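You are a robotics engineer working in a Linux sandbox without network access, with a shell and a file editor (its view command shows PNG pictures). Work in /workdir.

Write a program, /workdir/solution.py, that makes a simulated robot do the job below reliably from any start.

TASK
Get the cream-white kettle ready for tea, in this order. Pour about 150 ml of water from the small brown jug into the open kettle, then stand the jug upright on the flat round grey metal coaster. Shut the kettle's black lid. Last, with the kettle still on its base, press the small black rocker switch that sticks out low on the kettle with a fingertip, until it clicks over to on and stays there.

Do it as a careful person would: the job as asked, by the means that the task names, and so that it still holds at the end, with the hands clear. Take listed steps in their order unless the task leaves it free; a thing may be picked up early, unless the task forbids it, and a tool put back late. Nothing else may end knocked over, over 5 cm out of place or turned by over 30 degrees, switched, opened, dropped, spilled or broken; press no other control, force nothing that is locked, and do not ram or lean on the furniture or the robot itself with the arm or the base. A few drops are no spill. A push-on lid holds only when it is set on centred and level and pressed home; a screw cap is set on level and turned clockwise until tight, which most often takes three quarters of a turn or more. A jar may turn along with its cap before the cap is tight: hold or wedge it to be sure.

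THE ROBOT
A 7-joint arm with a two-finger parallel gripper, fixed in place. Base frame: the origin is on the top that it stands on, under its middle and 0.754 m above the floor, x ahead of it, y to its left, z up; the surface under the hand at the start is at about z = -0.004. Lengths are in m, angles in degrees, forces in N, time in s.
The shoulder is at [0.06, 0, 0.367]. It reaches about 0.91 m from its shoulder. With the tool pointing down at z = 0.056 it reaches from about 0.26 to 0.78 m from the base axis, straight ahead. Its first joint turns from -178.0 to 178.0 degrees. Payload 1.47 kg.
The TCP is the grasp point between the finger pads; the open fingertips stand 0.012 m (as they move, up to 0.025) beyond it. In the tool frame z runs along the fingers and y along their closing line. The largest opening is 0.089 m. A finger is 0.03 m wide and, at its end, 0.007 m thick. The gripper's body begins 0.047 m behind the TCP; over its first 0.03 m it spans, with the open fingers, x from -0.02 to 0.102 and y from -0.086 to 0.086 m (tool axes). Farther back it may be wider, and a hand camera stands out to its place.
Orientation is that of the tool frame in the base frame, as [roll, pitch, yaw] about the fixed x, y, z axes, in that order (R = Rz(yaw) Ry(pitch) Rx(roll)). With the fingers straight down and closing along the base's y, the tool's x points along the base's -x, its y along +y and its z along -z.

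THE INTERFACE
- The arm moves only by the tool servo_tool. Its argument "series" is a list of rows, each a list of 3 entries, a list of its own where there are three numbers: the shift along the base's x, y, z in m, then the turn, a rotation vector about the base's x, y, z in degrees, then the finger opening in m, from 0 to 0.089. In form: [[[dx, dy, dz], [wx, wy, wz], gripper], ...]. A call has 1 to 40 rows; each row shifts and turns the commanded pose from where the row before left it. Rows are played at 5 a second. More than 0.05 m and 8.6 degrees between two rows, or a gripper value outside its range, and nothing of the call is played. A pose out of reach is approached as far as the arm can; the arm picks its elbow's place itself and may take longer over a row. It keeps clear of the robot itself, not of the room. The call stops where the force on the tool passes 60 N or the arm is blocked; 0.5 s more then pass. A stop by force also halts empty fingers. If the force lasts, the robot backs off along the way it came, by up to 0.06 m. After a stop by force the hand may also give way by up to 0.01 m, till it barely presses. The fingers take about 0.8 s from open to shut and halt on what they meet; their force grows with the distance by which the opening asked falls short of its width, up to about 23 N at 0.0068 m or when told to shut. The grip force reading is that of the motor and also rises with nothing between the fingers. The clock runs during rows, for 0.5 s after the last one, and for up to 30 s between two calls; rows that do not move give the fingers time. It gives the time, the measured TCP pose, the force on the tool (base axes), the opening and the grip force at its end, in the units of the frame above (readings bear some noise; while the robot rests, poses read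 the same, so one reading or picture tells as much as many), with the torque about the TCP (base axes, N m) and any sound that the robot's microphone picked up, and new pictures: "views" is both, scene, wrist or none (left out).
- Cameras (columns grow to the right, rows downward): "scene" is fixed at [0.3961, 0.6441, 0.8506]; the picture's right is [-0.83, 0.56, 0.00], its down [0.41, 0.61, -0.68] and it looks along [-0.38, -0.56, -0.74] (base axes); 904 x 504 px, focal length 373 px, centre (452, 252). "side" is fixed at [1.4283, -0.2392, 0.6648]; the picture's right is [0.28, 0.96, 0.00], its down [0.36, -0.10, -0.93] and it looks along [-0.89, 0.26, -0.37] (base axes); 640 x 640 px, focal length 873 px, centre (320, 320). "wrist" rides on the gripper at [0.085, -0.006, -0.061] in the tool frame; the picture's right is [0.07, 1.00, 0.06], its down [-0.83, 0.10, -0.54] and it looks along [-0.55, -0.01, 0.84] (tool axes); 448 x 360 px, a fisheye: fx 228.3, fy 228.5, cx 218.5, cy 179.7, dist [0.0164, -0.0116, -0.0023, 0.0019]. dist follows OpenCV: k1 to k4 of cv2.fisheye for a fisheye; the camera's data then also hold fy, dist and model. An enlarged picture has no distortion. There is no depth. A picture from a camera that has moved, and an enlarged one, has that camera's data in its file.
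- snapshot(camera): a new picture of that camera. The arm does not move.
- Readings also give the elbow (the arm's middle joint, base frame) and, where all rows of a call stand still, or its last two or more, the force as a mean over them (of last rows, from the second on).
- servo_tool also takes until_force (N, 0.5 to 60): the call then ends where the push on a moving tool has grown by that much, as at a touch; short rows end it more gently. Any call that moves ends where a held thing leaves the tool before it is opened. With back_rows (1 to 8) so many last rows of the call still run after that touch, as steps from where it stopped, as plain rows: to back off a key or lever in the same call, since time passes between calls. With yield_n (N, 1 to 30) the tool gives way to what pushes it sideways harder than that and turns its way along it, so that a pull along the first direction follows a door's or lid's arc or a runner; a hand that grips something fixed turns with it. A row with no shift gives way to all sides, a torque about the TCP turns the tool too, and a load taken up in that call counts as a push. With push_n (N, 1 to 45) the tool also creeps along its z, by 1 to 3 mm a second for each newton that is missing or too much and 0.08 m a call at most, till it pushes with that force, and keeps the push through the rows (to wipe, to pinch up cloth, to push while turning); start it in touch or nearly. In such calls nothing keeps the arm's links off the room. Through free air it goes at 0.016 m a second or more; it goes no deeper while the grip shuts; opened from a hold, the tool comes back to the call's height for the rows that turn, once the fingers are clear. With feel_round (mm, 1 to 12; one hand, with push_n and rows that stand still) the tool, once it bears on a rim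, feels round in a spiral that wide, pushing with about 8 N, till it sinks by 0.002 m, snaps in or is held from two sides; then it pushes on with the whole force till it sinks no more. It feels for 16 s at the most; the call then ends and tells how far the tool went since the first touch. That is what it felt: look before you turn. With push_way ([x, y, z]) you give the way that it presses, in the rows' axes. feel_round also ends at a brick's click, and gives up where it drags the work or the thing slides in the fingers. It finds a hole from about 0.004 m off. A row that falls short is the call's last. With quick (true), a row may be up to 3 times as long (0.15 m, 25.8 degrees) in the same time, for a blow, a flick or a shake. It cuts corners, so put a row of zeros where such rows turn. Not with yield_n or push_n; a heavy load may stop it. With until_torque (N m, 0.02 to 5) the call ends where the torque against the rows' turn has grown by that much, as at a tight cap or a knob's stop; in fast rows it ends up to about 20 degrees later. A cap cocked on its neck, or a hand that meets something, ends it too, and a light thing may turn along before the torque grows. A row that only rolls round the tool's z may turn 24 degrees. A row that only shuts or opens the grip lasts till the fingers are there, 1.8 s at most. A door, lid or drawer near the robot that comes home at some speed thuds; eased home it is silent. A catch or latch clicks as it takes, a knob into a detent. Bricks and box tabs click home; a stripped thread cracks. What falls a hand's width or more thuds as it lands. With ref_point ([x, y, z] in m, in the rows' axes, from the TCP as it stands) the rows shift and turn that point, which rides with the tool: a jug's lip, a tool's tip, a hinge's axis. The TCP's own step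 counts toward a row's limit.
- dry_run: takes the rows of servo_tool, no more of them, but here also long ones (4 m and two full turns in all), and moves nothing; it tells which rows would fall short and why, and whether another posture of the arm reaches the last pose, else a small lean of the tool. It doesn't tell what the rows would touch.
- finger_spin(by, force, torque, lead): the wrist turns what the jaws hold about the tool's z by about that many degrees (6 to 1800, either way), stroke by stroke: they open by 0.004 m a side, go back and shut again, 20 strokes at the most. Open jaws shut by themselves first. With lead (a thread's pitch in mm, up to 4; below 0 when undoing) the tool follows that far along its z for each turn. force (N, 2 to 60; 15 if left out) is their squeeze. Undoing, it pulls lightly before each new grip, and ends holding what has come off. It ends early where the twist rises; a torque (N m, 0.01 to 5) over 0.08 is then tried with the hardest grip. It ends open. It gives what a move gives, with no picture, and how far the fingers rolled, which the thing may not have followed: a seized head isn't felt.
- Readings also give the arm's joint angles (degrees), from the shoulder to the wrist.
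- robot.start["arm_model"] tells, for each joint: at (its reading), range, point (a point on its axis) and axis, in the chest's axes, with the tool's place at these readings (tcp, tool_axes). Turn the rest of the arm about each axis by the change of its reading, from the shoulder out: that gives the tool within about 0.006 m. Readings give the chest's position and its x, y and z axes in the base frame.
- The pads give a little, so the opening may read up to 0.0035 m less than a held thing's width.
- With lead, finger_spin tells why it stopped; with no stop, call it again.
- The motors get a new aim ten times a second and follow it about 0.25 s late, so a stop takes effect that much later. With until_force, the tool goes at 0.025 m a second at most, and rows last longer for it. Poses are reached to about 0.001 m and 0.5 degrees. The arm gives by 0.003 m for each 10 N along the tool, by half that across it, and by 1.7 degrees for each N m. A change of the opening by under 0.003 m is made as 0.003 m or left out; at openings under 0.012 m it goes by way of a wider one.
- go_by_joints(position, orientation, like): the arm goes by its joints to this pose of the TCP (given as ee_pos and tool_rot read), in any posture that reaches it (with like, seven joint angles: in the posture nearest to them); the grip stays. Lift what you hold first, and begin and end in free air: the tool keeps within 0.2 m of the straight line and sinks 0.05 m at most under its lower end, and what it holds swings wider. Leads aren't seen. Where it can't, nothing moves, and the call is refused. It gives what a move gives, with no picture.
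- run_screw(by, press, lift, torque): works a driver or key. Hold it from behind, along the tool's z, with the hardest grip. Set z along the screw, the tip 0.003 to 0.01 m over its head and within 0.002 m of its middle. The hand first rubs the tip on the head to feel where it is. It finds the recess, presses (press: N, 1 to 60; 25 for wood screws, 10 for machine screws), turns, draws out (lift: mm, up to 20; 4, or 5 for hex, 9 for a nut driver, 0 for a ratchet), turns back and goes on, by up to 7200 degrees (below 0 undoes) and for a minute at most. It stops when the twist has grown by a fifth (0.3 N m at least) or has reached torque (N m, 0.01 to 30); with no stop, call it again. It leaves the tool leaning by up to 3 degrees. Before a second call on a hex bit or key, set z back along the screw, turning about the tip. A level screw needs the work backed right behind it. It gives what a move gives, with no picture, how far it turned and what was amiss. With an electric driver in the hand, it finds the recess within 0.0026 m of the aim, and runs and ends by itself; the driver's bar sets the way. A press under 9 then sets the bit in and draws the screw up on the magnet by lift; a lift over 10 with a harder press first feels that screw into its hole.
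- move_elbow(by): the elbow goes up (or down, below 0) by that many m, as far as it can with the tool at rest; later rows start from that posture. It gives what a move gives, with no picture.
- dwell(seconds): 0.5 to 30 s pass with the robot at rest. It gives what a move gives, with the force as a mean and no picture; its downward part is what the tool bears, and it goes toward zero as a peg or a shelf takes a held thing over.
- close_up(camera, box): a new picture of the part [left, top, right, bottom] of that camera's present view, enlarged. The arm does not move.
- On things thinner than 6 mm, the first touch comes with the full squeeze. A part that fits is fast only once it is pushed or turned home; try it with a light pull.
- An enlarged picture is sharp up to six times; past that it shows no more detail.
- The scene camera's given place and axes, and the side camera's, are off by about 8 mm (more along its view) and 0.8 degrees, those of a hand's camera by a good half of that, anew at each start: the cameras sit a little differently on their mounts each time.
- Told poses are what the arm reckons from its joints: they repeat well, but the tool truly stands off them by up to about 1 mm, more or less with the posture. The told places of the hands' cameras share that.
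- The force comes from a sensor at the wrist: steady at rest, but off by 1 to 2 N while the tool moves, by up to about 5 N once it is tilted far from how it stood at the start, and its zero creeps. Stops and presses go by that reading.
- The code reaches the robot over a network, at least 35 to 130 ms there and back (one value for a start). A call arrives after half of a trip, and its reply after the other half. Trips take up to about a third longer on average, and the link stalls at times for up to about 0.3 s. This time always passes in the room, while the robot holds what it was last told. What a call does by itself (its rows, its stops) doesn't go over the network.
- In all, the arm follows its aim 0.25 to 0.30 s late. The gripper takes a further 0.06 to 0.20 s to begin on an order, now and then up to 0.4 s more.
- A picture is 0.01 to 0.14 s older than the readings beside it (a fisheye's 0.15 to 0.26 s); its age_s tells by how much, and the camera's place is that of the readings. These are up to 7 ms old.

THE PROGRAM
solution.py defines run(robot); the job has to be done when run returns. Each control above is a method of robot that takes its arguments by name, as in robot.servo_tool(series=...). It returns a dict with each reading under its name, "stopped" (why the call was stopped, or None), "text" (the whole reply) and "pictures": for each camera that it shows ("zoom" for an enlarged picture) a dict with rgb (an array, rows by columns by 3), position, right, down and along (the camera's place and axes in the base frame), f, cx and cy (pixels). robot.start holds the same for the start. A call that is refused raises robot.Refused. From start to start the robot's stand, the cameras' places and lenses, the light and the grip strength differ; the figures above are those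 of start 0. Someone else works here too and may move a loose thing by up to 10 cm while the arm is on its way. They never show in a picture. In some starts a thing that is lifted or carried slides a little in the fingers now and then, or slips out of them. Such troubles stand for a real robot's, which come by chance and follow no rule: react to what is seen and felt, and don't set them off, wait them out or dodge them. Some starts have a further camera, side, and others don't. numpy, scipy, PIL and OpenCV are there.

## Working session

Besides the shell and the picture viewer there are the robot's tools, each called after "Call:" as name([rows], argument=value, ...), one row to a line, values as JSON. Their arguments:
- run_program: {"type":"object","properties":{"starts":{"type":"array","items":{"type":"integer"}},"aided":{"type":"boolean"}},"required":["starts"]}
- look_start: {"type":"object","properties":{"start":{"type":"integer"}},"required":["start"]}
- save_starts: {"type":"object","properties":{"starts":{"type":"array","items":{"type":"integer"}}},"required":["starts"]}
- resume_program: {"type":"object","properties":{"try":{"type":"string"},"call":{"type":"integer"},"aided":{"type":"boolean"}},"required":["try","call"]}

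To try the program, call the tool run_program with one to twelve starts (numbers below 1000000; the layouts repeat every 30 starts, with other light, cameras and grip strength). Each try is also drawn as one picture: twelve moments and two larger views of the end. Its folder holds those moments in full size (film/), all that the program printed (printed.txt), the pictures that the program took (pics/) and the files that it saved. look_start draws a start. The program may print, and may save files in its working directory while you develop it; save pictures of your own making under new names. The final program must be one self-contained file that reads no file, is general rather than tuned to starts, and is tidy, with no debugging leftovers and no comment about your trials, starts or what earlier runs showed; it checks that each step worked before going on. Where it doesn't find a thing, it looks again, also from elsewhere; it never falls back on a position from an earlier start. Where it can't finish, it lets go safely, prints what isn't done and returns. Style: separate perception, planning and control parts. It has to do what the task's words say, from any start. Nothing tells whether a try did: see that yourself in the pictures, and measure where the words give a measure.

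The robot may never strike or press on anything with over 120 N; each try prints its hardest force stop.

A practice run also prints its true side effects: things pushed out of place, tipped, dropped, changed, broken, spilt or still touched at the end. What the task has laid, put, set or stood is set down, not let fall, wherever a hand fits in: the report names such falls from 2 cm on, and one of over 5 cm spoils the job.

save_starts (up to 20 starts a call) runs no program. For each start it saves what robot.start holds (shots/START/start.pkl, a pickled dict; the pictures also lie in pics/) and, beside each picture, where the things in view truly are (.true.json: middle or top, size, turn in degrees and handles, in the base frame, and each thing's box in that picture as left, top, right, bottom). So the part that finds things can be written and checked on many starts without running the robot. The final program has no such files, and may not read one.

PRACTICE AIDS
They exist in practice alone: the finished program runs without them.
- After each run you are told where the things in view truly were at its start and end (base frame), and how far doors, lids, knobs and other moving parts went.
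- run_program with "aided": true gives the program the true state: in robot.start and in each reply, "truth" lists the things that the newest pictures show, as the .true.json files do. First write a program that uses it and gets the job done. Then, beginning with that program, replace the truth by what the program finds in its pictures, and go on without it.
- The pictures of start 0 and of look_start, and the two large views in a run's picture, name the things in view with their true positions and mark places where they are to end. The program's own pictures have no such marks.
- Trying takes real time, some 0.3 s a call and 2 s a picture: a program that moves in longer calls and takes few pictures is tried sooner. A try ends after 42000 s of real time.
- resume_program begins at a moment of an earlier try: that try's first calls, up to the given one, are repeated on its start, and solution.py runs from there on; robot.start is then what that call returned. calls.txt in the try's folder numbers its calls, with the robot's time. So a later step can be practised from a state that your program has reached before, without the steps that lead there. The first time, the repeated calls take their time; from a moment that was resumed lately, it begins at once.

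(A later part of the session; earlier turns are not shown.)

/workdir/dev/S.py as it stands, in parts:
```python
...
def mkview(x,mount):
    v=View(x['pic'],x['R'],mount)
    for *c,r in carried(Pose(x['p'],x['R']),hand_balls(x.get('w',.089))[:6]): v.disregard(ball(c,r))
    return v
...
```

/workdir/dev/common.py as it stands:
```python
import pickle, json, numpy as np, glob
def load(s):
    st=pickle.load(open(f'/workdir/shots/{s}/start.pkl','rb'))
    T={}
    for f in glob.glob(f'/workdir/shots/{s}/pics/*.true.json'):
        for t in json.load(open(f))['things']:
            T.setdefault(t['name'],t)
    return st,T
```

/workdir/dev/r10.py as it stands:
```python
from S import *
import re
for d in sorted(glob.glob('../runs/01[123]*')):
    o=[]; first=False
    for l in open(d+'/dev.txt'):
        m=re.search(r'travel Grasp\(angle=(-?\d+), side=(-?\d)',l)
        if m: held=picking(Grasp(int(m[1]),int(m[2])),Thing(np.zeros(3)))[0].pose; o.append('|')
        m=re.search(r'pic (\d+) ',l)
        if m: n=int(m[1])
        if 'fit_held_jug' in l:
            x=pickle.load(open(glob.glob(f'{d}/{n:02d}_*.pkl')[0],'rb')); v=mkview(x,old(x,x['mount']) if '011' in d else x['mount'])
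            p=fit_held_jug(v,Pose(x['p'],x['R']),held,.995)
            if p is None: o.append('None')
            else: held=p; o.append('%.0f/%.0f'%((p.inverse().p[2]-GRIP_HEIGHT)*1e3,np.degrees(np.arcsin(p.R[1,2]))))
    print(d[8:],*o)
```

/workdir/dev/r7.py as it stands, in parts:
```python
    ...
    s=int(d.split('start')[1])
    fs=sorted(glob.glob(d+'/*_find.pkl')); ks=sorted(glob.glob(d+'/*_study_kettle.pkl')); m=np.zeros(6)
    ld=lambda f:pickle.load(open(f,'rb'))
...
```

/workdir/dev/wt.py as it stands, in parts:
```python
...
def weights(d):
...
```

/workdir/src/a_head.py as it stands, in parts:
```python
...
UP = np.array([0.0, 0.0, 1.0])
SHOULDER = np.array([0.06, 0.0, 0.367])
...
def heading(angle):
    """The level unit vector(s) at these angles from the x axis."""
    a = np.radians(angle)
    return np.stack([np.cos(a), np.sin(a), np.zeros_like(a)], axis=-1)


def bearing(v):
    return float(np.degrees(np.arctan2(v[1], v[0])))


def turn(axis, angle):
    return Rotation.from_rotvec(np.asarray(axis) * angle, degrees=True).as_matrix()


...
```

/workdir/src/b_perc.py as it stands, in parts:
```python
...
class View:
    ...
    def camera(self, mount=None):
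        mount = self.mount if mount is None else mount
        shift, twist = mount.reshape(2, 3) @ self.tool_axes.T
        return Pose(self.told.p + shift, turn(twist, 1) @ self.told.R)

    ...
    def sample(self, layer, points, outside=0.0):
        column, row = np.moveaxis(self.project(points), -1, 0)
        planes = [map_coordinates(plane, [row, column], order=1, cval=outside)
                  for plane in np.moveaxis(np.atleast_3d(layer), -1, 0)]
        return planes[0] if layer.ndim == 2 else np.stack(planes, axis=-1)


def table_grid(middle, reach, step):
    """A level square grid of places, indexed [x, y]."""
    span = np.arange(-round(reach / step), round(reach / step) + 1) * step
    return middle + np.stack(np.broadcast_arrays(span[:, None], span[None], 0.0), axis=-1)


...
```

Call:
run_program(starts=[108,100,106,110,112,117,92,115,120,125,129,134], aided=false)

```text
start 108: the program ran to its end; ended at 135 s after 98 calls; force stops 0; side effects: none; picture: runs/014_start108/film.png
truly, at the start (base frame, m): stoneware jug middle [0.589, 0.218, 0.05], turned 172.0 degrees; kettle middle [0.344, 0.141, 0.108], turned -176.0 degrees; coaster middle [0.622, 0.04, -0.004], turned 164.0 degrees; kettle lid middle [0.323, 0.139, 0.266], turned to 81.8 degrees (shut 0.0, open 82.0); kettle switch middle [0.314, 0.236, 0.032], turned to 0.0 degrees (shut 0.0, open 14.0)
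truly, at the end (base frame, m): stoneware jug middle [0.606, 0.042, 0.053], turned 168.0 degrees; kettle middle [0.344, 0.141, 0.108], turned -176.0 degrees; coaster middle [0.622, 0.04, -0.004], turned 164.0 degrees; kettle lid middle [0.372, 0.142, 0.209], turned to -0.0 degrees (shut 0.0, open 82.0); kettle switch middle [0.315, 0.235, 0.023], turned to 14.0 degrees (shut 0.0, open 14.0); kettle base middle [0.378, 0.145, 0.006], turned -179.0 degrees; kettle base cord middle [0.28, 0.06, 0.004]; kettle base plug middle [0.161, 0.07, 0.015], turned 167.0 degrees; vinegar bottle cap middle [0.227, -0.189, 0.188], turned -155.0 degrees
truly, parts that move: kettle lid turns from 0 (shut) to 82 (open) degrees: 81.8 at the start, -0 to 81.8 on the way, -0 at the end; kettle switch turns from 0 (shut) to 14 (open) degrees: 0 at the start, 0 to 14 on the way, 14 at the end
injected faults: none
Poured about 157 ml.
All done.

start 100: the program ran to its end; ended at 200 s after 150 calls; force stops 0; side effects: none; picture: runs/014_start100/film.png
truly, at the start (base frame, m): stoneware jug middle [0.571, 0.268, 0.052], turned -167.0 degrees; kettle middle [0.333, 0.157, 0.111], turned -170.0 degrees; coaster middle [0.591, 0.077, -0.001], turned -169.0 degrees; kettle lid middle [0.311, 0.152, 0.269], turned to 81.8 degrees (shut 0.0, open 82.0); kettle switch middle [0.292, 0.247, 0.035], turned to 0.0 degrees (shut 0.0, open 14.0); vinegar bottle cap middle [0.316, -0.164, 0.191], turned -170.0 degrees; vinegar bottle middle [0.316, -0.164, 0.096], turned -170.0 degrees
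truly, at the end (base frame, m): stoneware jug middle [0.576, 0.072, 0.056], turned -168.0 degrees; kettle middle [0.333, 0.157, 0.111], turned -170.0 degrees; coaster middle [0.591, 0.077, -0.001], turned -169.0 degrees; kettle lid middle [0.36, 0.161, 0.212], turned to -0.0 degrees (shut 0.0, open 82.0); kettle switch middle [0.293, 0.247, 0.026], turned to 14.0 degrees (shut 0.0, open 14.0); kettle base middle [0.366, 0.164, 0.009], turned -174.0 degrees; kettle base cord middle [0.285, 0.073, 0.007]; kettle base plug middle [0.188, 0.07, 0.018], turned -173.0 degrees; vinegar bottle cap middle [0.316, -0.164, 0.191], turned -170.0 degrees; vinegar bottle middle [0.316, -0.164, 0.096], turned -170.0 degrees
truly, parts that move: kettle lid turns from 0 (shut) to 82 (open) degrees: 81.8 at the start, -0 to 81.8 on the way, -0 at the end; kettle switch turns from 0 (shut) to 14 (open) degrees: 0 at the start, 0 to 14 on the way, 14 at the end
injected faults: A
Mishap: the coaster isn't where it was.
Poured about 161 ml.
All done.

start 106: the program ran to its end; ended at 174 s after 129 calls; force stops 0; side effects: none; picture: runs/014_start106/film.png
truly, at the start (base frame, m): stoneware jug middle [0.564, 0.19, 0.049], turned -176.0 degrees; kettle middle [0.35, 0.121, 0.107], turned 175.0 degrees; coaster middle [0.615, -0.011, -0.004], turned -172.0 degrees; kettle lid middle [0.329, 0.122, 0.266], turned to 81.8 degrees (shut 0.0, open 82.0); kettle switch middle [0.336, 0.219, 0.031], turned to 0.0 degrees (shut 0.0, open 14.0)
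truly, at the end (base frame, m): stoneware jug middle [0.599, -0.014, 0.053], turned -177.0 degrees; kettle middle [0.35, 0.121, 0.107], turned 175.0 degrees; coaster middle [0.615, -0.011, -0.004], turned -172.0 degrees; kettle lid middle [0.378, 0.118, 0.208], turned to -0.0 degrees (shut 0.0, open 82.0); kettle switch middle [0.336, 0.218, 0.022], turned to 14.0 degrees (shut 0.0, open 14.0); kettle base middle [0.38, 0.114, 0.005], turned 179.0 degrees; kettle base cord middle [0.279, 0.032, 0.003]; kettle base plug middle [0.181, 0.034, 0.015], turned -175.0 degrees
truly, parts that move: kettle lid turns from 0 (shut) to 82 (open) degrees: 81.8 at the start, -0 to 81.8 on the way, -0 at the end; kettle switch turns from 0 (shut) to 14 (open) degrees: 0 at the start, 0 to 14 on the way, 14 at the end
injected faults: B
Mishap: the jug isn't where it was.
Poured about 149 ml.
All done.

start 110: the program ran to its end; ended at 210 s after 144 calls; force stops 0; side effects: none; picture: runs/014_start110/film.png
truly, at the start (base frame, m): stoneware jug middle [0.365, 0.455, 0.053], turned -133.0 degrees; kettle middle [0.254, 0.26, 0.111], turned -137.0 degrees; coaster middle [0.525, 0.363, -0.001], turned -152.0 degrees; kettle lid middle [0.238, 0.245, 0.27], turned to 82.0 degrees (shut 0.0, open 82.0); kettle switch middle [0.171, 0.314, 0.035], turned to 0.0 degrees (shut 0.0, open 14.0)
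truly, at the end (base frame, m): stoneware jug middle [0.514, 0.35, 0.057], turned -132.0 degrees; kettle middle [0.254, 0.261, 0.111], turned -137.0 degrees; coaster middle [0.525, 0.363, -0.001], turned -152.0 degrees; kettle lid middle [0.274, 0.28, 0.212], turned to -0.0 degrees (shut 0.0, open 82.0); kettle switch middle [0.171, 0.314, 0.026], turned to 14.0 degrees (shut 0.0, open 14.0); kettle base middle [0.272, 0.282, 0.009], turned -139.0 degrees; kettle base cord middle [0.246, 0.153, 0.007]; kettle base plug middle [0.142, 0.084, 0.019], turned -158.0 degrees
truly, parts that move: kettle lid turns from 0 (shut) to 82 (open) degrees: 82 at the start, -0 to 82 on the way, -0 at the end; kettle switch turns from 0 (shut) to 14 (open) degrees: 0 at the start, 0 to 14 on the way, 14 at the end
injected faults: C
Poured about 141 ml.
All done.

start 112: the program ran to its end; ended at 209 s after 149 calls; force stops 0; side effects: none; picture: runs/014_start112/film.png
truly, at the start (base frame, m): stoneware jug middle [0.56, 0.173, 0.05], turned -170.0 degrees; kettle middle [0.329, 0.095, 0.109], turned -176.0 degrees; coaster middle [0.589, 0.013, -0.003], turned -177.0 degrees; kettle lid middle [0.306, 0.093, 0.267], turned to 82.0 degrees (shut 0.0, open 82.0); kettle switch middle [0.299, 0.189, 0.033], turned to 0.0 degrees (shut 0.0, open 14.0)
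truly, at the end (base frame, m): stoneware jug middle [0.573, 0.009, 0.054], turned -171.0 degrees; kettle middle [0.329, 0.095, 0.109], turned -176.0 degrees; coaster middle [0.589, 0.013, -0.003], turned -177.0 degrees; kettle lid middle [0.356, 0.097, 0.21], turned to -0.0 degrees (shut 0.0, open 82.0); kettle switch middle [0.299, 0.188, 0.023], turned to 14.0 degrees (shut 0.0, open 14.0); kettle base middle [0.355, 0.1, 0.006], turned -177.0 degrees; kettle base cord middle [0.262, 0.009, 0.005]; kettle base plug middle [0.169, 0.006, 0.016], turned -165.0 degrees; vinegar bottle cap middle [0.242, -0.221, 0.188], turned 172.0 degrees; vinegar bottle middle [0.242, -0.221, 0.094], turned 172.0 degrees
truly, parts that move: kettle lid turns from 0 (shut) to 82 (open) degrees: 82 at the start, -0 to 82 on the way, -0 at the end; kettle switch turns from 0 (shut) to 14 (open) degrees: 0 at the start, 0 to 14 on the way, 14 at the end
injected faults: DK
Mishap: the kettle isn't where it was.
Poured about 142 ml.
All done.

start 117: the program ran to its end; ended at 156 s after 108 calls; force stops 0; side effects: none; picture: runs/014_start117/film.png
truly, at the start (base frame, m): stoneware jug middle [0.344, 0.481, 0.046], turned -140.0 degrees; kettle middle [0.239, 0.26, 0.105], turned -140.0 degrees; coaster middle [0.51, 0.306, -0.007], turned -147.0 degrees; kettle lid middle [0.221, 0.245, 0.263], turned to 81.9 degrees (shut 0.0, open 82.0); kettle switch middle [0.159, 0.319, 0.029], turned to 0.0 degrees (shut 0.0, open 14.0); vinegar bottle cap middle [0.354, -0.063, 0.184], turned 174.0 degrees; mint cordial bottle cap middle [0.329, -0.187, 0.219], turned -145.0 degrees; vinegar bottle middle [0.354, -0.063, 0.09], turned 174.0 degrees
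truly, at the end (base frame, m): stoneware jug middle [0.498, 0.294, 0.05], turned -140.0 degrees; kettle middle [0.239, 0.26, 0.105], turned -140.0 degrees; coaster middle [0.51, 0.306, -0.007], turned -147.0 degrees; kettle lid middle [0.26, 0.277, 0.205], turned to -0.0 degrees (shut 0.0, open 82.0); kettle switch middle [0.159, 0.318, 0.019], turned to 14.0 degrees (shut 0.0, open 14.0); kettle base middle [0.258, 0.277, 0.002], turned -139.0 degrees; kettle base cord middle [0.244, 0.142, 0.0]; kettle base plug middle [0.172, 0.07, 0.012], turned -132.0 degrees; vinegar bottle cap middle [0.354, -0.063, 0.184], turned 174.0 degrees
truly, parts that move: kettle lid turns from 0 (shut) to 82 (open) degrees: 81.9 at the start, -0 to 81.9 on the way, -0 at the end; kettle switch turns from 0 (shut) to 14 (open) degrees: 0 at the start, 0 to 14 on the way, 14 at the end
injected faults: F
Poured about 153 ml.
Mishap: injected.
All done.

start 92: the program ran to its end; ended at 237 s after 169 calls; force stops 0; side effects: none; picture: runs/014_start92/film.png
truly, at the start (base frame, m): stoneware jug middle [0.401, -0.332, 0.047], turned 156.0 degrees; kettle middle [0.147, -0.242, 0.105], turned 138.0 degrees; coaster middle [0.258, -0.49, -0.007], turned 129.0 degrees; kettle lid middle [0.13, -0.228, 0.263], turned to 81.8 degrees (shut 0.0, open 82.0); kettle switch middle [0.193, -0.154, 0.029], turned to 0.0 degrees (shut 0.0, open 14.0)
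truly, at the end (base frame, m): stoneware jug middle [0.247, -0.479, 0.05], turned 127.0 degrees; kettle middle [0.147, -0.243, 0.105], turned 138.0 degrees; coaster middle [0.258, -0.49, -0.007], turned 129.0 degrees; kettle lid middle [0.168, -0.262, 0.206], turned to -0.0 degrees (shut 0.0, open 82.0); kettle switch middle [0.193, -0.156, 0.02], turned to 14.0 degrees (shut 0.0, open 14.0); kettle base middle [0.171, -0.268, 0.003], turned 138.0 degrees; kettle base cord middle [0.04, -0.261, 0.001]; kettle base plug middle [-0.04, -0.167, 0.012], turned 121.0 degrees; vinegar bottle cap middle [-0.146, -0.405, 0.185], turned 102.0 degrees
truly, parts that move: kettle lid turns from 0 (shut) to 82 (open) degrees: 81.8 at the start, -0 to 81.8 on the way, -0 at the end; kettle switch turns from 0 (shut) to 14 (open) degrees: 0 at the start, 0 to 14 on the way, 14 at the end
injected faults: AF
Mishap: the coaster isn't where it was.
Poured about 157 ml.
Mishap: injected.
All done.

start 115: the program ran to its end; ended at 212 s after 147 calls; force stops 0; side effects: none; picture: runs/014_start115/film.png
truly, at the start (base frame, m): stoneware jug middle [0.567, 0.239, 0.052], turned -168.0 degrees; kettle middle [0.344, 0.129, 0.111], turned -174.0 degrees; coaster middle [0.579, 0.042, -0.001], turned -177.0 degrees; kettle lid middle [0.322, 0.126, 0.269], turned to 81.8 degrees (shut 0.0, open 82.0); kettle switch middle [0.31, 0.223, 0.035], turned to 0.0 degrees (shut 0.0, open 14.0); vinegar bottle cap middle [0.244, -0.229, 0.19], turned 152.0 degrees
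truly, at the end (base frame, m): stoneware jug middle [0.564, 0.038, 0.056], turned -173.0 degrees; kettle middle [0.344, 0.129, 0.111], turned -174.0 degrees; coaster middle [0.579, 0.042, -0.001], turned -177.0 degrees; kettle lid middle [0.372, 0.131, 0.212], turned to -0.0 degrees (shut 0.0, open 82.0); kettle switch middle [0.311, 0.222, 0.025], turned to 14.0 degrees (shut 0.0, open 14.0); kettle base middle [0.373, 0.135, 0.008], turned -178.0 degrees; kettle base cord middle [0.273, 0.045, 0.007]; kettle base plug middle [0.165, 0.042, 0.018], turned -178.0 degrees
truly, parts that move: kettle lid turns from 0 (shut) to 82 (open) degrees: 81.8 at the start, -0 to 81.8 on the way, -0 at the end; kettle switch turns from 0 (shut) to 14 (open) degrees: 0 at the start, 0 to 14 on the way, 14 at the end
injected faults: C
Poured about 147 ml.
All done.

start 120: the program ran to its end; ended at 143 s after 100 calls; force stops 0; side effects: none; picture: runs/014_start120/film.png
truly, at the start (base frame, m): stoneware jug middle [0.536, 0.196, 0.052], turned 175.0 degrees; kettle middle [0.322, 0.132, 0.11], turned 175.0 degrees; coaster middle [0.563, -0.029, -0.002], turned -172.0 degrees; kettle lid middle [0.299, 0.133, 0.269], turned to 81.8 degrees (shut 0.0, open 82.0); kettle switch middle [0.307, 0.231, 0.035], turned to 0.0 degrees (shut 0.0, open 14.0); vinegar bottle cap middle [0.163, -0.186, 0.19], turned 142.0 degrees
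truly, at the end (base frame, m): stoneware jug middle [0.547, -0.028, 0.055], turned 172.0 degrees; kettle middle [0.321, 0.131, 0.11], turned 175.0 degrees; coaster middle [0.563, -0.029, -0.002], turned -172.0 degrees; kettle lid middle [0.349, 0.128, 0.211], turned to -0.0 degrees (shut 0.0, open 82.0); kettle switch middle [0.307, 0.229, 0.025], turned to 14.0 degrees (shut 0.0, open 14.0); kettle base middle [0.35, 0.124, 0.008], turned 174.0 degrees; kettle base cord middle [0.239, 0.041, 0.006]; kettle base plug middle [0.143, 0.041, 0.017], turned -172.0 degrees; vinegar bottle cap middle [0.163, -0.186, 0.19], turned 142.0 degrees
truly, parts that move: kettle lid turns from 0 (shut) to 82 (open) degrees: 81.8 at the start, -0 to 81.8 on the way, -0 at the end; kettle switch turns from 0 (shut) to 14 (open) degrees: 0 at the start, 0 to 14 on the way, 14 at the end
injected faults: none
Poured about 156 ml.
All done.

start 125: the program ran to its end; ended at 140 s after 97 calls; force stops 0; side effects: none; picture: runs/014_start125/film.png
truly, at the start (base frame, m): stoneware jug middle [0.554, 0.257, 0.055], turned 172.0 degrees; kettle middle [0.336, 0.157, 0.113], turned -176.0 degrees; coaster middle [0.575, 0.034, 0.001], turned -160.0 degrees; kettle lid middle [0.314, 0.155, 0.272], turned to 81.8 degrees (shut 0.0, open 82.0); kettle switch middle [0.305, 0.252, 0.037], turned to 0.0 degrees (shut 0.0, open 14.0); vinegar bottle cap middle [0.269, -0.163, 0.193], turned 129.0 degrees
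truly, at the end (base frame, m): stoneware jug middle [0.559, 0.036, 0.059], turned 174.0 degrees; kettle middle [0.336, 0.157, 0.113], turned -176.0 degrees; coaster middle [0.575, 0.034, 0.001], turned -160.0 degrees; kettle lid middle [0.364, 0.159, 0.214], turned to -0.0 degrees (shut 0.0, open 82.0); kettle switch middle [0.305, 0.251, 0.028], turned to 14.0 degrees (shut 0.0, open 14.0); kettle base middle [0.37, 0.16, 0.011], turned -177.0 degrees; kettle base plug middle [0.196, 0.108, 0.021], turned 170.0 degrees; kettle base cord middle [0.292, 0.085, 0.01]; vinegar bottle cap middle [0.269, -0.163, 0.193], turned 129.0 degrees
truly, parts that move: kettle lid turns from 0 (shut) to 82 (open) degrees: 81.8 at the start, -0 to 81.8 on the way, -0 at the end; kettle switch turns from 0 (shut) to 14 (open) degrees: 0 at the start, 0 to 14 on the way, 14 at the end
injected faults: none
Poured about 151 ml.
All done.

start 129: the program ran to its end; ended at 139 s after 99 calls; force stops 0; side effects: none; picture: runs/014_start129/film.png
truly, at the start (base frame, m): stoneware jug middle [0.392, 0.477, 0.049], turned -157.0 degrees; kettle middle [0.257, 0.258, 0.108], turned -144.0 degrees; coaster middle [0.519, 0.32, -0.004], turned -129.0 degrees; kettle lid middle [0.24, 0.244, 0.266], turned to 81.8 degrees (shut 0.0, open 82.0); kettle switch middle [0.181, 0.321, 0.032], turned to 0.0 degrees (shut 0.0, open 14.0); vinegar bottle cap middle [0.388, -0.032, 0.187], turned 130.0 degrees
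truly, at the end (base frame, m): stoneware jug middle [0.504, 0.313, 0.053], turned -157.0 degrees; kettle middle [0.257, 0.257, 0.108], turned -144.0 degrees; coaster middle [0.519, 0.32, -0.004], turned -129.0 degrees; kettle lid middle [0.28, 0.273, 0.209], turned to -0.0 degrees (shut 0.0, open 82.0); kettle switch middle [0.182, 0.321, 0.022], turned to 14.0 degrees (shut 0.0, open 14.0); kettle base middle [0.282, 0.271, 0.005], turned -141.0 degrees; kettle base cord middle [0.257, 0.139, 0.004]; kettle base plug middle [0.173, 0.071, 0.015], turned -141.0 degrees; vinegar bottle cap middle [0.388, -0.032, 0.187], turned 130.0 degrees; vinegar bottle middle [0.388, -0.032, 0.093], turned 130.0 degrees
truly, parts that move: kettle lid turns from 0 (shut) to 82 (open) degrees: 81.8 at the start, -0 to 81.8 on the way, -0 at the end; kettle switch turns from 0 (shut) to 14 (open) degrees: 0 at the start, 0 to 14 on the way, 14 at the end
injected faults: none
Poured about 150 ml.
All done.

start 134: the program ran to its end; ended at 139 s after 98 calls; force stops 0; side effects: none; picture: runs/014_start134/film.png
truly, at the start (base frame, m): stoneware jug middle [0.549, 0.264, 0.055], turned -161.0 degrees; kettle middle [0.34, 0.154, 0.113], turned -174.0 degrees; coaster middle [0.595, 0.038, 0.001], turned -178.0 degrees; kettle lid middle [0.318, 0.151, 0.272], turned to 81.8 degrees (shut 0.0, open 82.0); kettle switch middle [0.306, 0.248, 0.037], turned to 0.0 degrees (shut 0.0, open 14.0)
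truly, at the end (base frame, m): stoneware jug middle [0.579, 0.031, 0.059], turned -160.0 degrees; kettle middle [0.34, 0.154, 0.113], turned -175.0 degrees; coaster middle [0.595, 0.038, 0.001], turned -178.0 degrees; kettle lid middle [0.368, 0.156, 0.214], turned to -0.0 degrees (shut 0.0, open 82.0); kettle switch middle [0.307, 0.247, 0.028], turned to 14.0 degrees (shut 0.0, open 14.0); kettle base middle [0.375, 0.154, 0.011], turned -176.0 degrees; kettle base cord middle [0.283, 0.077, 0.009]; kettle base plug middle [0.169, 0.094, 0.021], turned 167.0 degrees; vinegar bottle cap middle [0.28, -0.155, 0.193], turned 129.0 degrees; vinegar bottle middle [0.28, -0.155, 0.098], turned 129.0 degrees
truly, parts that move: kettle lid turns from 0 (shut) to 82 (open) degrees: 81.8 at the start, -0 to 81.8 on the way, -0 at the end; kettle switch turns from 0 (shut) to 14 (open) degrees: 0 at the start, 0 to 14 on the way, 14 at the end
injected faults: none
Poured about 152 ml.
All done.
```

```bash
cd /workdir; cat > dev/mg.py <<'E'
import glob,re,collections,numpy as np,sys
M=collections.defaultdict(list)
for d in sorted(glob.glob(sys.argv[1])):
    t=open(d+'/dev.txt').read(); s=d.split('start')[1]
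    for nm,rx in dict(rim=r'sight_jug_rim share (\S+)',coas=r'sight_coaster share (\S+)',cshow=r'coaster_shows True \[([\d.]+)',cvis=r'coaster_shows True \[[\d.]+, ([\d.]+)',cfalse=r'coaster_shows False \[([\d.]+)',base=r'base_shows True \[([\d.]+)',bvis=r'base_shows True \[[\d.]+, ([\d.]+)',bfalse=r'base_shows False \[([\d.]+)',like=r'kettle_likeness (\S+)',fk=r'find_kettles  \[.*, ([\d.]+)\]',wc=r'water_level \S+ \[[\d.]+, ([\d.]+)',water=r'water_in_jug (\S+)',cpu=r'travel .*\(([\d.]+)\)').items():
        M[nm]+=[(float(v),s) for v in re.findall(rx,t)]
    M['force']+=[(max(np.linalg.norm([float(x) for x in m.split(',')]) for m in re.findall(r'servo .*\] \[([^\]]*,[^\]]*)\] \d',t)).round(1),s)]
    if 'None' in ''.join(re.findall(r'(?:sight_\w+|water_level|fit_held_jug) None',t)): print(s,re.findall(r'(?:sight_\w+|water_level|fit_held_jug) None',t))
for k,v in M.items(): v.sort(); print(k,[(float(a),b) for a,b in v[:3]],[(float(a),b) for a,b in v[-2:]])
E
python3 dev/mg.py 'runs/01[34]*'; cd dev; sed -i "s/01\[123\]/014/" r10.py; python3 r10.py; python3 wt.py '../runs/014*' | tail -13; grep -h water_in_jug ../runs/014_start11[05]/dev.txt | cut -c1-32
```

```text
108 ['fit_held_jug None']
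106 ['sight_jug_rim None']
rim [(0.61, '92'), (0.62, '112'), (0.64, '112')] [(1.0, '120'), (1.0, '125')]
coas [(0.94, '92'), (0.96, '92'), (0.99, '92')] [(1.0, '98'), (1.0, '98')]
cshow [(0.941, '115'), (0.951, '120'), (0.999, '115')] [(1.0, '97'), (1.0, '98')]
cvis [(0.467, '92'), (0.472, '92'), (0.5, '115')] [(1.0, '112'), (1.0, '94')]
cfalse [(0.033, '92'), (0.133, '100'), (0.333, '92')] [(0.333, '92'), (0.587, '100')]
base [(0.957, '108'), (0.957, '108'), (0.972, '115')] [(1.0, '97'), (1.0, '98')]
bvis [(0.633, '125'), (0.634, '92'), (0.64, '92')] [(0.9, '110'), (1.0, '94')]
bfalse [(0.273, '112')] [(0.273, '112')]
like [(0.5099, '110'), (0.535, '110'), (0.5543, '106')] [(0.9158, '115'), (0.9158, '115')]
fk [(1.46, '106'), (1.48, '106'), (1.49, '94')] [(1.84, '115'), (1.85, '115')]
wc [(0.259, '92'), (0.26, '92'), (0.282, '125')] [(0.555, '115'), (0.558, '115')]
water [(60.7306, '120'), (61.3492, '134'), (67.4998, '108')] [(265.1573, '92'), (272.7382, '125')]
cpu [(0.0, '100'), (0.0, '100'), (0.0, '100')] [(0.4, '94'), (2.4, '94')]
force [(4.4, '106'), (4.4, '125'), (4.5, '106')] [(14.7, '120'), (20.3, '108')]
014_start100 | -1/-5 -1/-6 -1/-6 -1/-6 -1/-6 -1/-6 | -2/-6 -2/-6 -2/-6
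014_start106 | | 0/-7 0/-6 1/-6 -0/-6 0/-7 0/-7
014_start108 | -1/-6 -1/-6 2/-5 2/-5 2/-5 5/-3
014_start110 | 0/-7 -0/-7 -0/-7 0/-7 -0/-7 0/-7 | -1/-7 -1/-7 -1/-6 -1/-7 -1/-7 -1/-6
014_start112 | 5/-3 5/-3 5/-3 | 5/-3 5/-3 5/-3 5/-3 5/-3 5/-3
014_start115 | -2/-6 -2/-6 1/-5 2/-5 1/-5 2/-5 | -0/-6 2/-5 2/-5 2/-5 7/-2 10/-1
014_start117 | -2/-6 -2/-6 -2/-6 -2/-6 -2/-6 -2/-6
014_start120 | -0/-6 -0/-6 2/-5 2/-5 2/-5 10/-1
014_start125 | -2/-7 -3/-7 -4/-7 -4/-8 -4/-8 -4/-7
014_start129 | -1/-6 -1/-6 -1/-6 -1/-7 -1/-6 -1/-7
014_start134 | -1/-6 -1/-6 -1/-7 -1/-7 -1/-7 -3/-8
014_start92 | -1/-6 -1/-6 -1/-6 -1/-7 -1/-6 -1/-6 | -1/-7 -1/-6 -1/-6
../runs/014_start100 [4, 10] [137.] [146.] [0.16 0.07]
../runs/014_start106 [4, 5] [145.] [155.] [0.11 0.02]
../runs/014_start108 [4, 5] [142.] [155.] [-0.1  -0.23]
../runs/014_start110 [4, 9, 5] [ 84. 117.] [113. 176.] [ 0.11 -0.17 -0.47]
../runs/014_start112 [9, 5] [146.] [140.] [-0.05  0.02]
../runs/014_start115 [4, 9, 5] [124. 127.] [125. 126.] [0.11 0.1  0.12]
../runs/014_start117 [4, 5] [152.] [107.] [-0.18  0.27]
../runs/014_start120 [4, 5] [138.] [151.] [ 0.04 -0.08]
../runs/014_start125 [4, 5] [131.] [144.] [ 0.01 -0.12]
../runs/014_start129 [4, 5] [163.] [131.] [0.02 0.33]
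../runs/014_start134 [4, 5] [137.] [145.] [0.23 0.15]
../runs/014_start92 [4, 10] [140.] [148.] [ 0.06 -0.03]
[136.54811794 138.31583149] [5.34329732 4.40918534]
  27.1 water_in_jug 227.8193 [0.
  94.1 water_in_jug 148.5588 [0.
 160.3 water_in_jug 86.7967 [0.0
  29.1 water_in_jug 259.0433 [0.
  95.5 water_in_jug 174.5876 [0.
 161.2 water_in_jug 112.0511 [0.
```

```bash
cd /workdir/dev; cat > r11.py <<'E'
from wt import *
R=[]
for d in sorted(glob.glob('../runs/01[234]*')):
    w,n,z=weights(d); v=float(re.search(r'about (\d+)',open(d+'/printed.txt').read())[1])
    if len(w)==2: a=(w[1]-w[0])/9.81e-3; R.append((int(d[8:11]),v,a,a-(z[1]-z[0])/9.81e-3))
R=np.array(R)
for sel in(R[:,0]==12,R[:,0]>12,R[:,0]>0):
    r=R[sel]; print(len(r),r[:,1:].mean(0).round(1),((r[:,2:]-r[:,1:2]).std(0)/np.sqrt(len(r))).round(1))
E
python3 r11.py
```

```text
12 [163.5 157.5 168.9] [7.2 7.1]
21 [150.9 142.  145.7] [2.7 4.5]
33 [155.5 147.6 154.1] [3.2 4. ]
```

View /workdir/runs/014_start125/film.png

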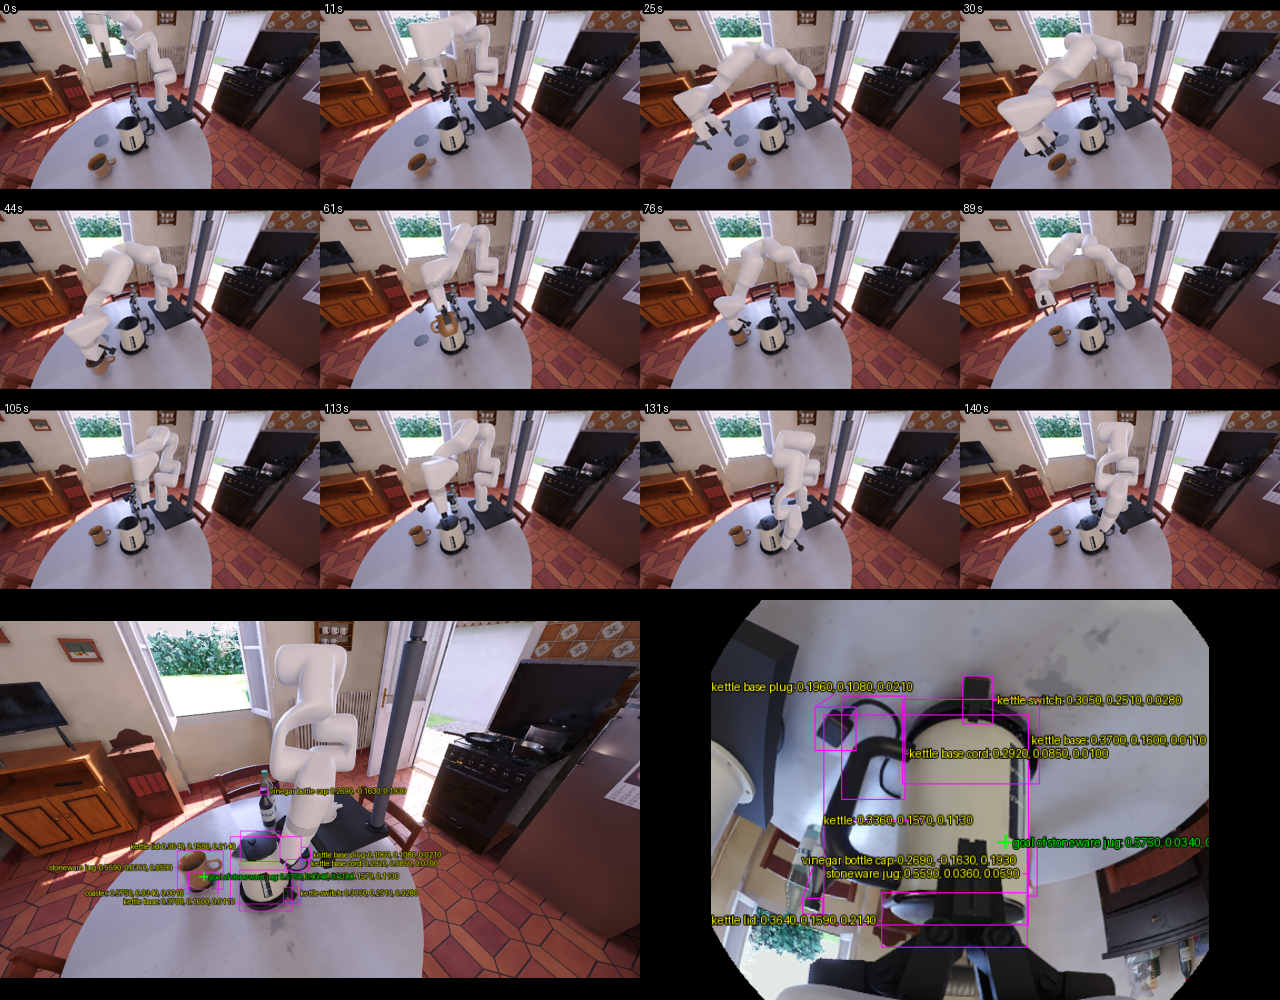

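```bash
cd /workdir/dev; cat > r12.py <<'E'
from S import *
ims=[]
for d in sorted(glob.glob(sys.argv[1])):
    ks=sorted(glob.glob(d+'/*_study_kettle.pkl')); ks=[k for k in ks if k<sorted(glob.glob(d+'/*_press_switch.pkl'))[0]]
    xs=[pickle.load(open(f,'rb')) for f in(ks[0],ks[-1])]; vs=[mkview(x,xs[1]['mount']) for x in xs]
    c=vs[0].camera().p*[1,1,0]; h=heading(bearing(c-SHOULDER)); g=table_grid(np.zeros(3),.3,.0014)@turn(UP,bearing(h)).T+c-.1*h-.004*UP
    a,b=[v.sample(v.light,g) for v in vs]; df=np.log(b+.02)-np.log(a+.02); df=df-cv2.medianBlur(np.clip(128+df*300,0,255).astype(np.uint8),61)/300+128/300
    im=np.clip(128+df*500,0,255).astype(np.uint8); cv2.putText(im,d[8:],(5,20),0,.6,255,1); ims.append(im)
ims+=[ims[0]*0]*(-len(ims)%4)
cv2.imwrite('v.png',np.vstack([np.hstack(ims[i:i+4]) for i in range(0,len(ims),4)]))
E
python3 r12.py '../runs/014*'
```

```text
(no output)
```

View /workdir/dev/v.png

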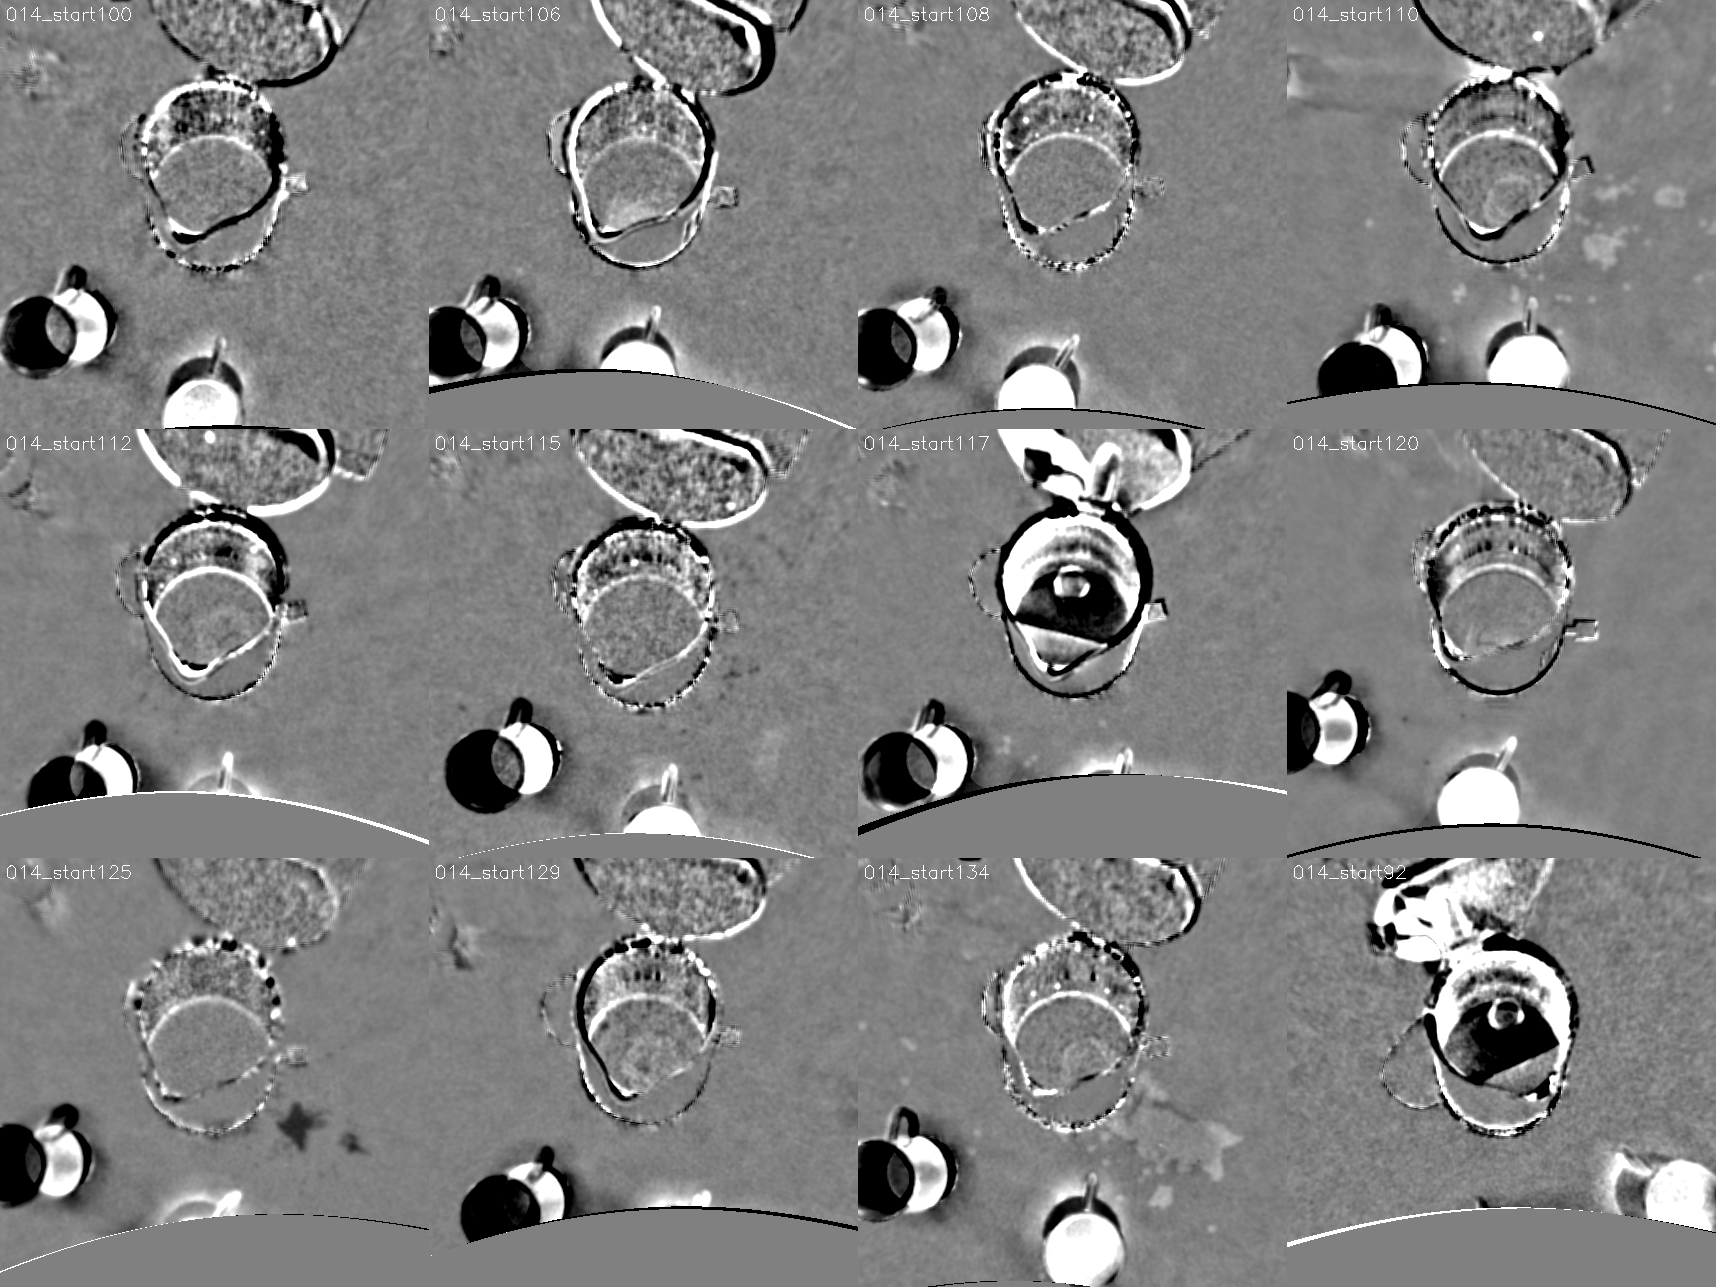

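```bash
cd /workdir/dev; cat > r13.py <<'E'
from S import *
ims=[]
for s in('134','125','110'):
    ims.append(np.hstack([cv2.resize(pickle.load(open(glob.glob(f'../runs/014_start{s}/{n}_*.pkl')[0],'rb'))['pic']['rgb'][...,::-1],None,fx=1.45,fy=1.45,interpolation=cv2.INTER_CUBIC) for n in('09','10','11')]))
cv2.imwrite('v.png',np.vstack(ims))
E
python3 r13.py; for d in ../runs/01[234]*; do echo -n "${d:8} "; grep -m1 water_in_jug $d/dev.txt | awk '{printf "%d ",$3}'; grep -m1 tilt_that $d/dev.txt | awk '{printf "%.1f ",$3}';  grep -A14 -m1 base_shows $d/dev.txt | grep servo | awk '{printf "%s:%s ",$3,$NF}'; echo; done; ls ../runs/014_start134/film
```

```text
012_start41 238 77.8 7:[6s] 27:[1068s] 7:[176s] 32:[22s] 
012_start43 264 73.7 7:[39s] 27:[992s] 7:[10s] 31:[21s] 
012_start45 228 79.0 7:[6s] 27:[458s] 7:[15s] 28:[72s] 
012_start47 211 82.0 7:[6s] 27:[942s] 7:[11s] 29:[31s] 
012_start49 237 77.6 7:[41s] 27:[1035s] 7:[151s] 28:[20s] 
012_start51 223 79.8 7:[6s] 27:[982s] 7:[12s] 23:[76s] 
012_start53 245 76.3 7:[35s] 27:[954s] 7:[148s] 26:[241s] 
012_start56 230 78.9 7:[8s] 27:[985s] 7:[12s] 24:[19s] 
012_start58 253 75.1 7:[35s] 27:[1190s] 7:[194s] 29:[48s] 
012_start61 249 75.8 7:[78s] 27:[1014s] 7:[9s] 23:[17s] 
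012_start63 239 77.3 7:[6s] 27:[1126s] 7:[252s] 29:[94s] 
012_start66 225 79.5 7:[5s] 27:[964s] 7:[9s] 27:[21s] 
013_start100 258 74.0 7:[41s] 27:[966s] 7:[10s] 29:[88s] 
013_start106 223 77.7 7:[18s] 27:[1028s] 7:[8s] 29:[141s] 
013_start108 241 75.6 7:[6s] 27:[936s] 7:[156s] 27:[34s] 
013_start110 227 76.9 7:[15s] 27:[1032s] 7:[247s] 29:[327s] 
013_start112 247 74.9 7:[7s] 27:[1223s] 7:[312s] 29:[393s] 
013_start115 257 74.2 7:[14s] 27:[1018s] 7:[12s] 29:[88s] 
013_start117 229 77.2 7:[6s] 27:[1148s] 7:[366s] 28:[439s] 
013_start119 257 74.1 7:[32s] 27:[999s] 7:[9s] 26:[93s] 
013_start92 265 73.4 7:[29s] 27:[1090s] 7:[177s] 27:[35s] 
013_start94 247 75.0 7:[34s] 27:[1053s] 7:[254s] 27:[17s] 
013_start97 251 74.7 7:[39s] 27:[1173s] 7:[360s] 29:[411s] 
013_start98 228 77.0 7:[7s] 27:[1031s] 7:[266s] 26:[26s] 
014_start100 259 73.9 7:[38s] 27:[1024s] 7:[10s] 25:[53s] 
014_start106 222 77.9 7:[15s] 27:[1264s] 7:[11s] 29:[29s] 
014_start108 242 75.5 7:[4s] 27:[1166s] 7:[10s] 27:[135s] 
014_start110 227 76.9 7:[14s] 27:[1270s] 7:[421s] 29:[607s] 
014_start112 247 74.9 28:[29s] 40:[14s] 2:[3s] 6:[3s] 7:[3s] 25:[8s] 1:[2s] 4:[2s] 
014_start115 259 74.1 7:[25s] 27:[980s] 7:[8s] 29:[117s] 
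014_start117 230 77.1 7:[4s] 27:[1405s] 7:[284s] 28:[523s] 
014_start120 217 78.5 7:[5s] 27:[1247s] 7:[422s] 28:[608s] 
014_start125 272 73.0 7:[36s] 27:[1373s] 7:[12s] 27:[128s] 
014_start129 227 77.1 7:[6s] 27:[1201s] 7:[429s] 27:[582s] 
014_start134 213 79.0 7:[4s] 27:[1384s] 7:[270s] 30:[499s] 
014_start92 263 73.5 7:[11s] 27:[1199s] 7:[240s] 27:[18s] 
00_0s.png
01_13s.png
02_26s.png
03_31s.png
04_42s.png
05_60s.png
06_76s.png
07_89s.png
08_104s.png
09_112s.png
10_130s.png
11_139s.png
```

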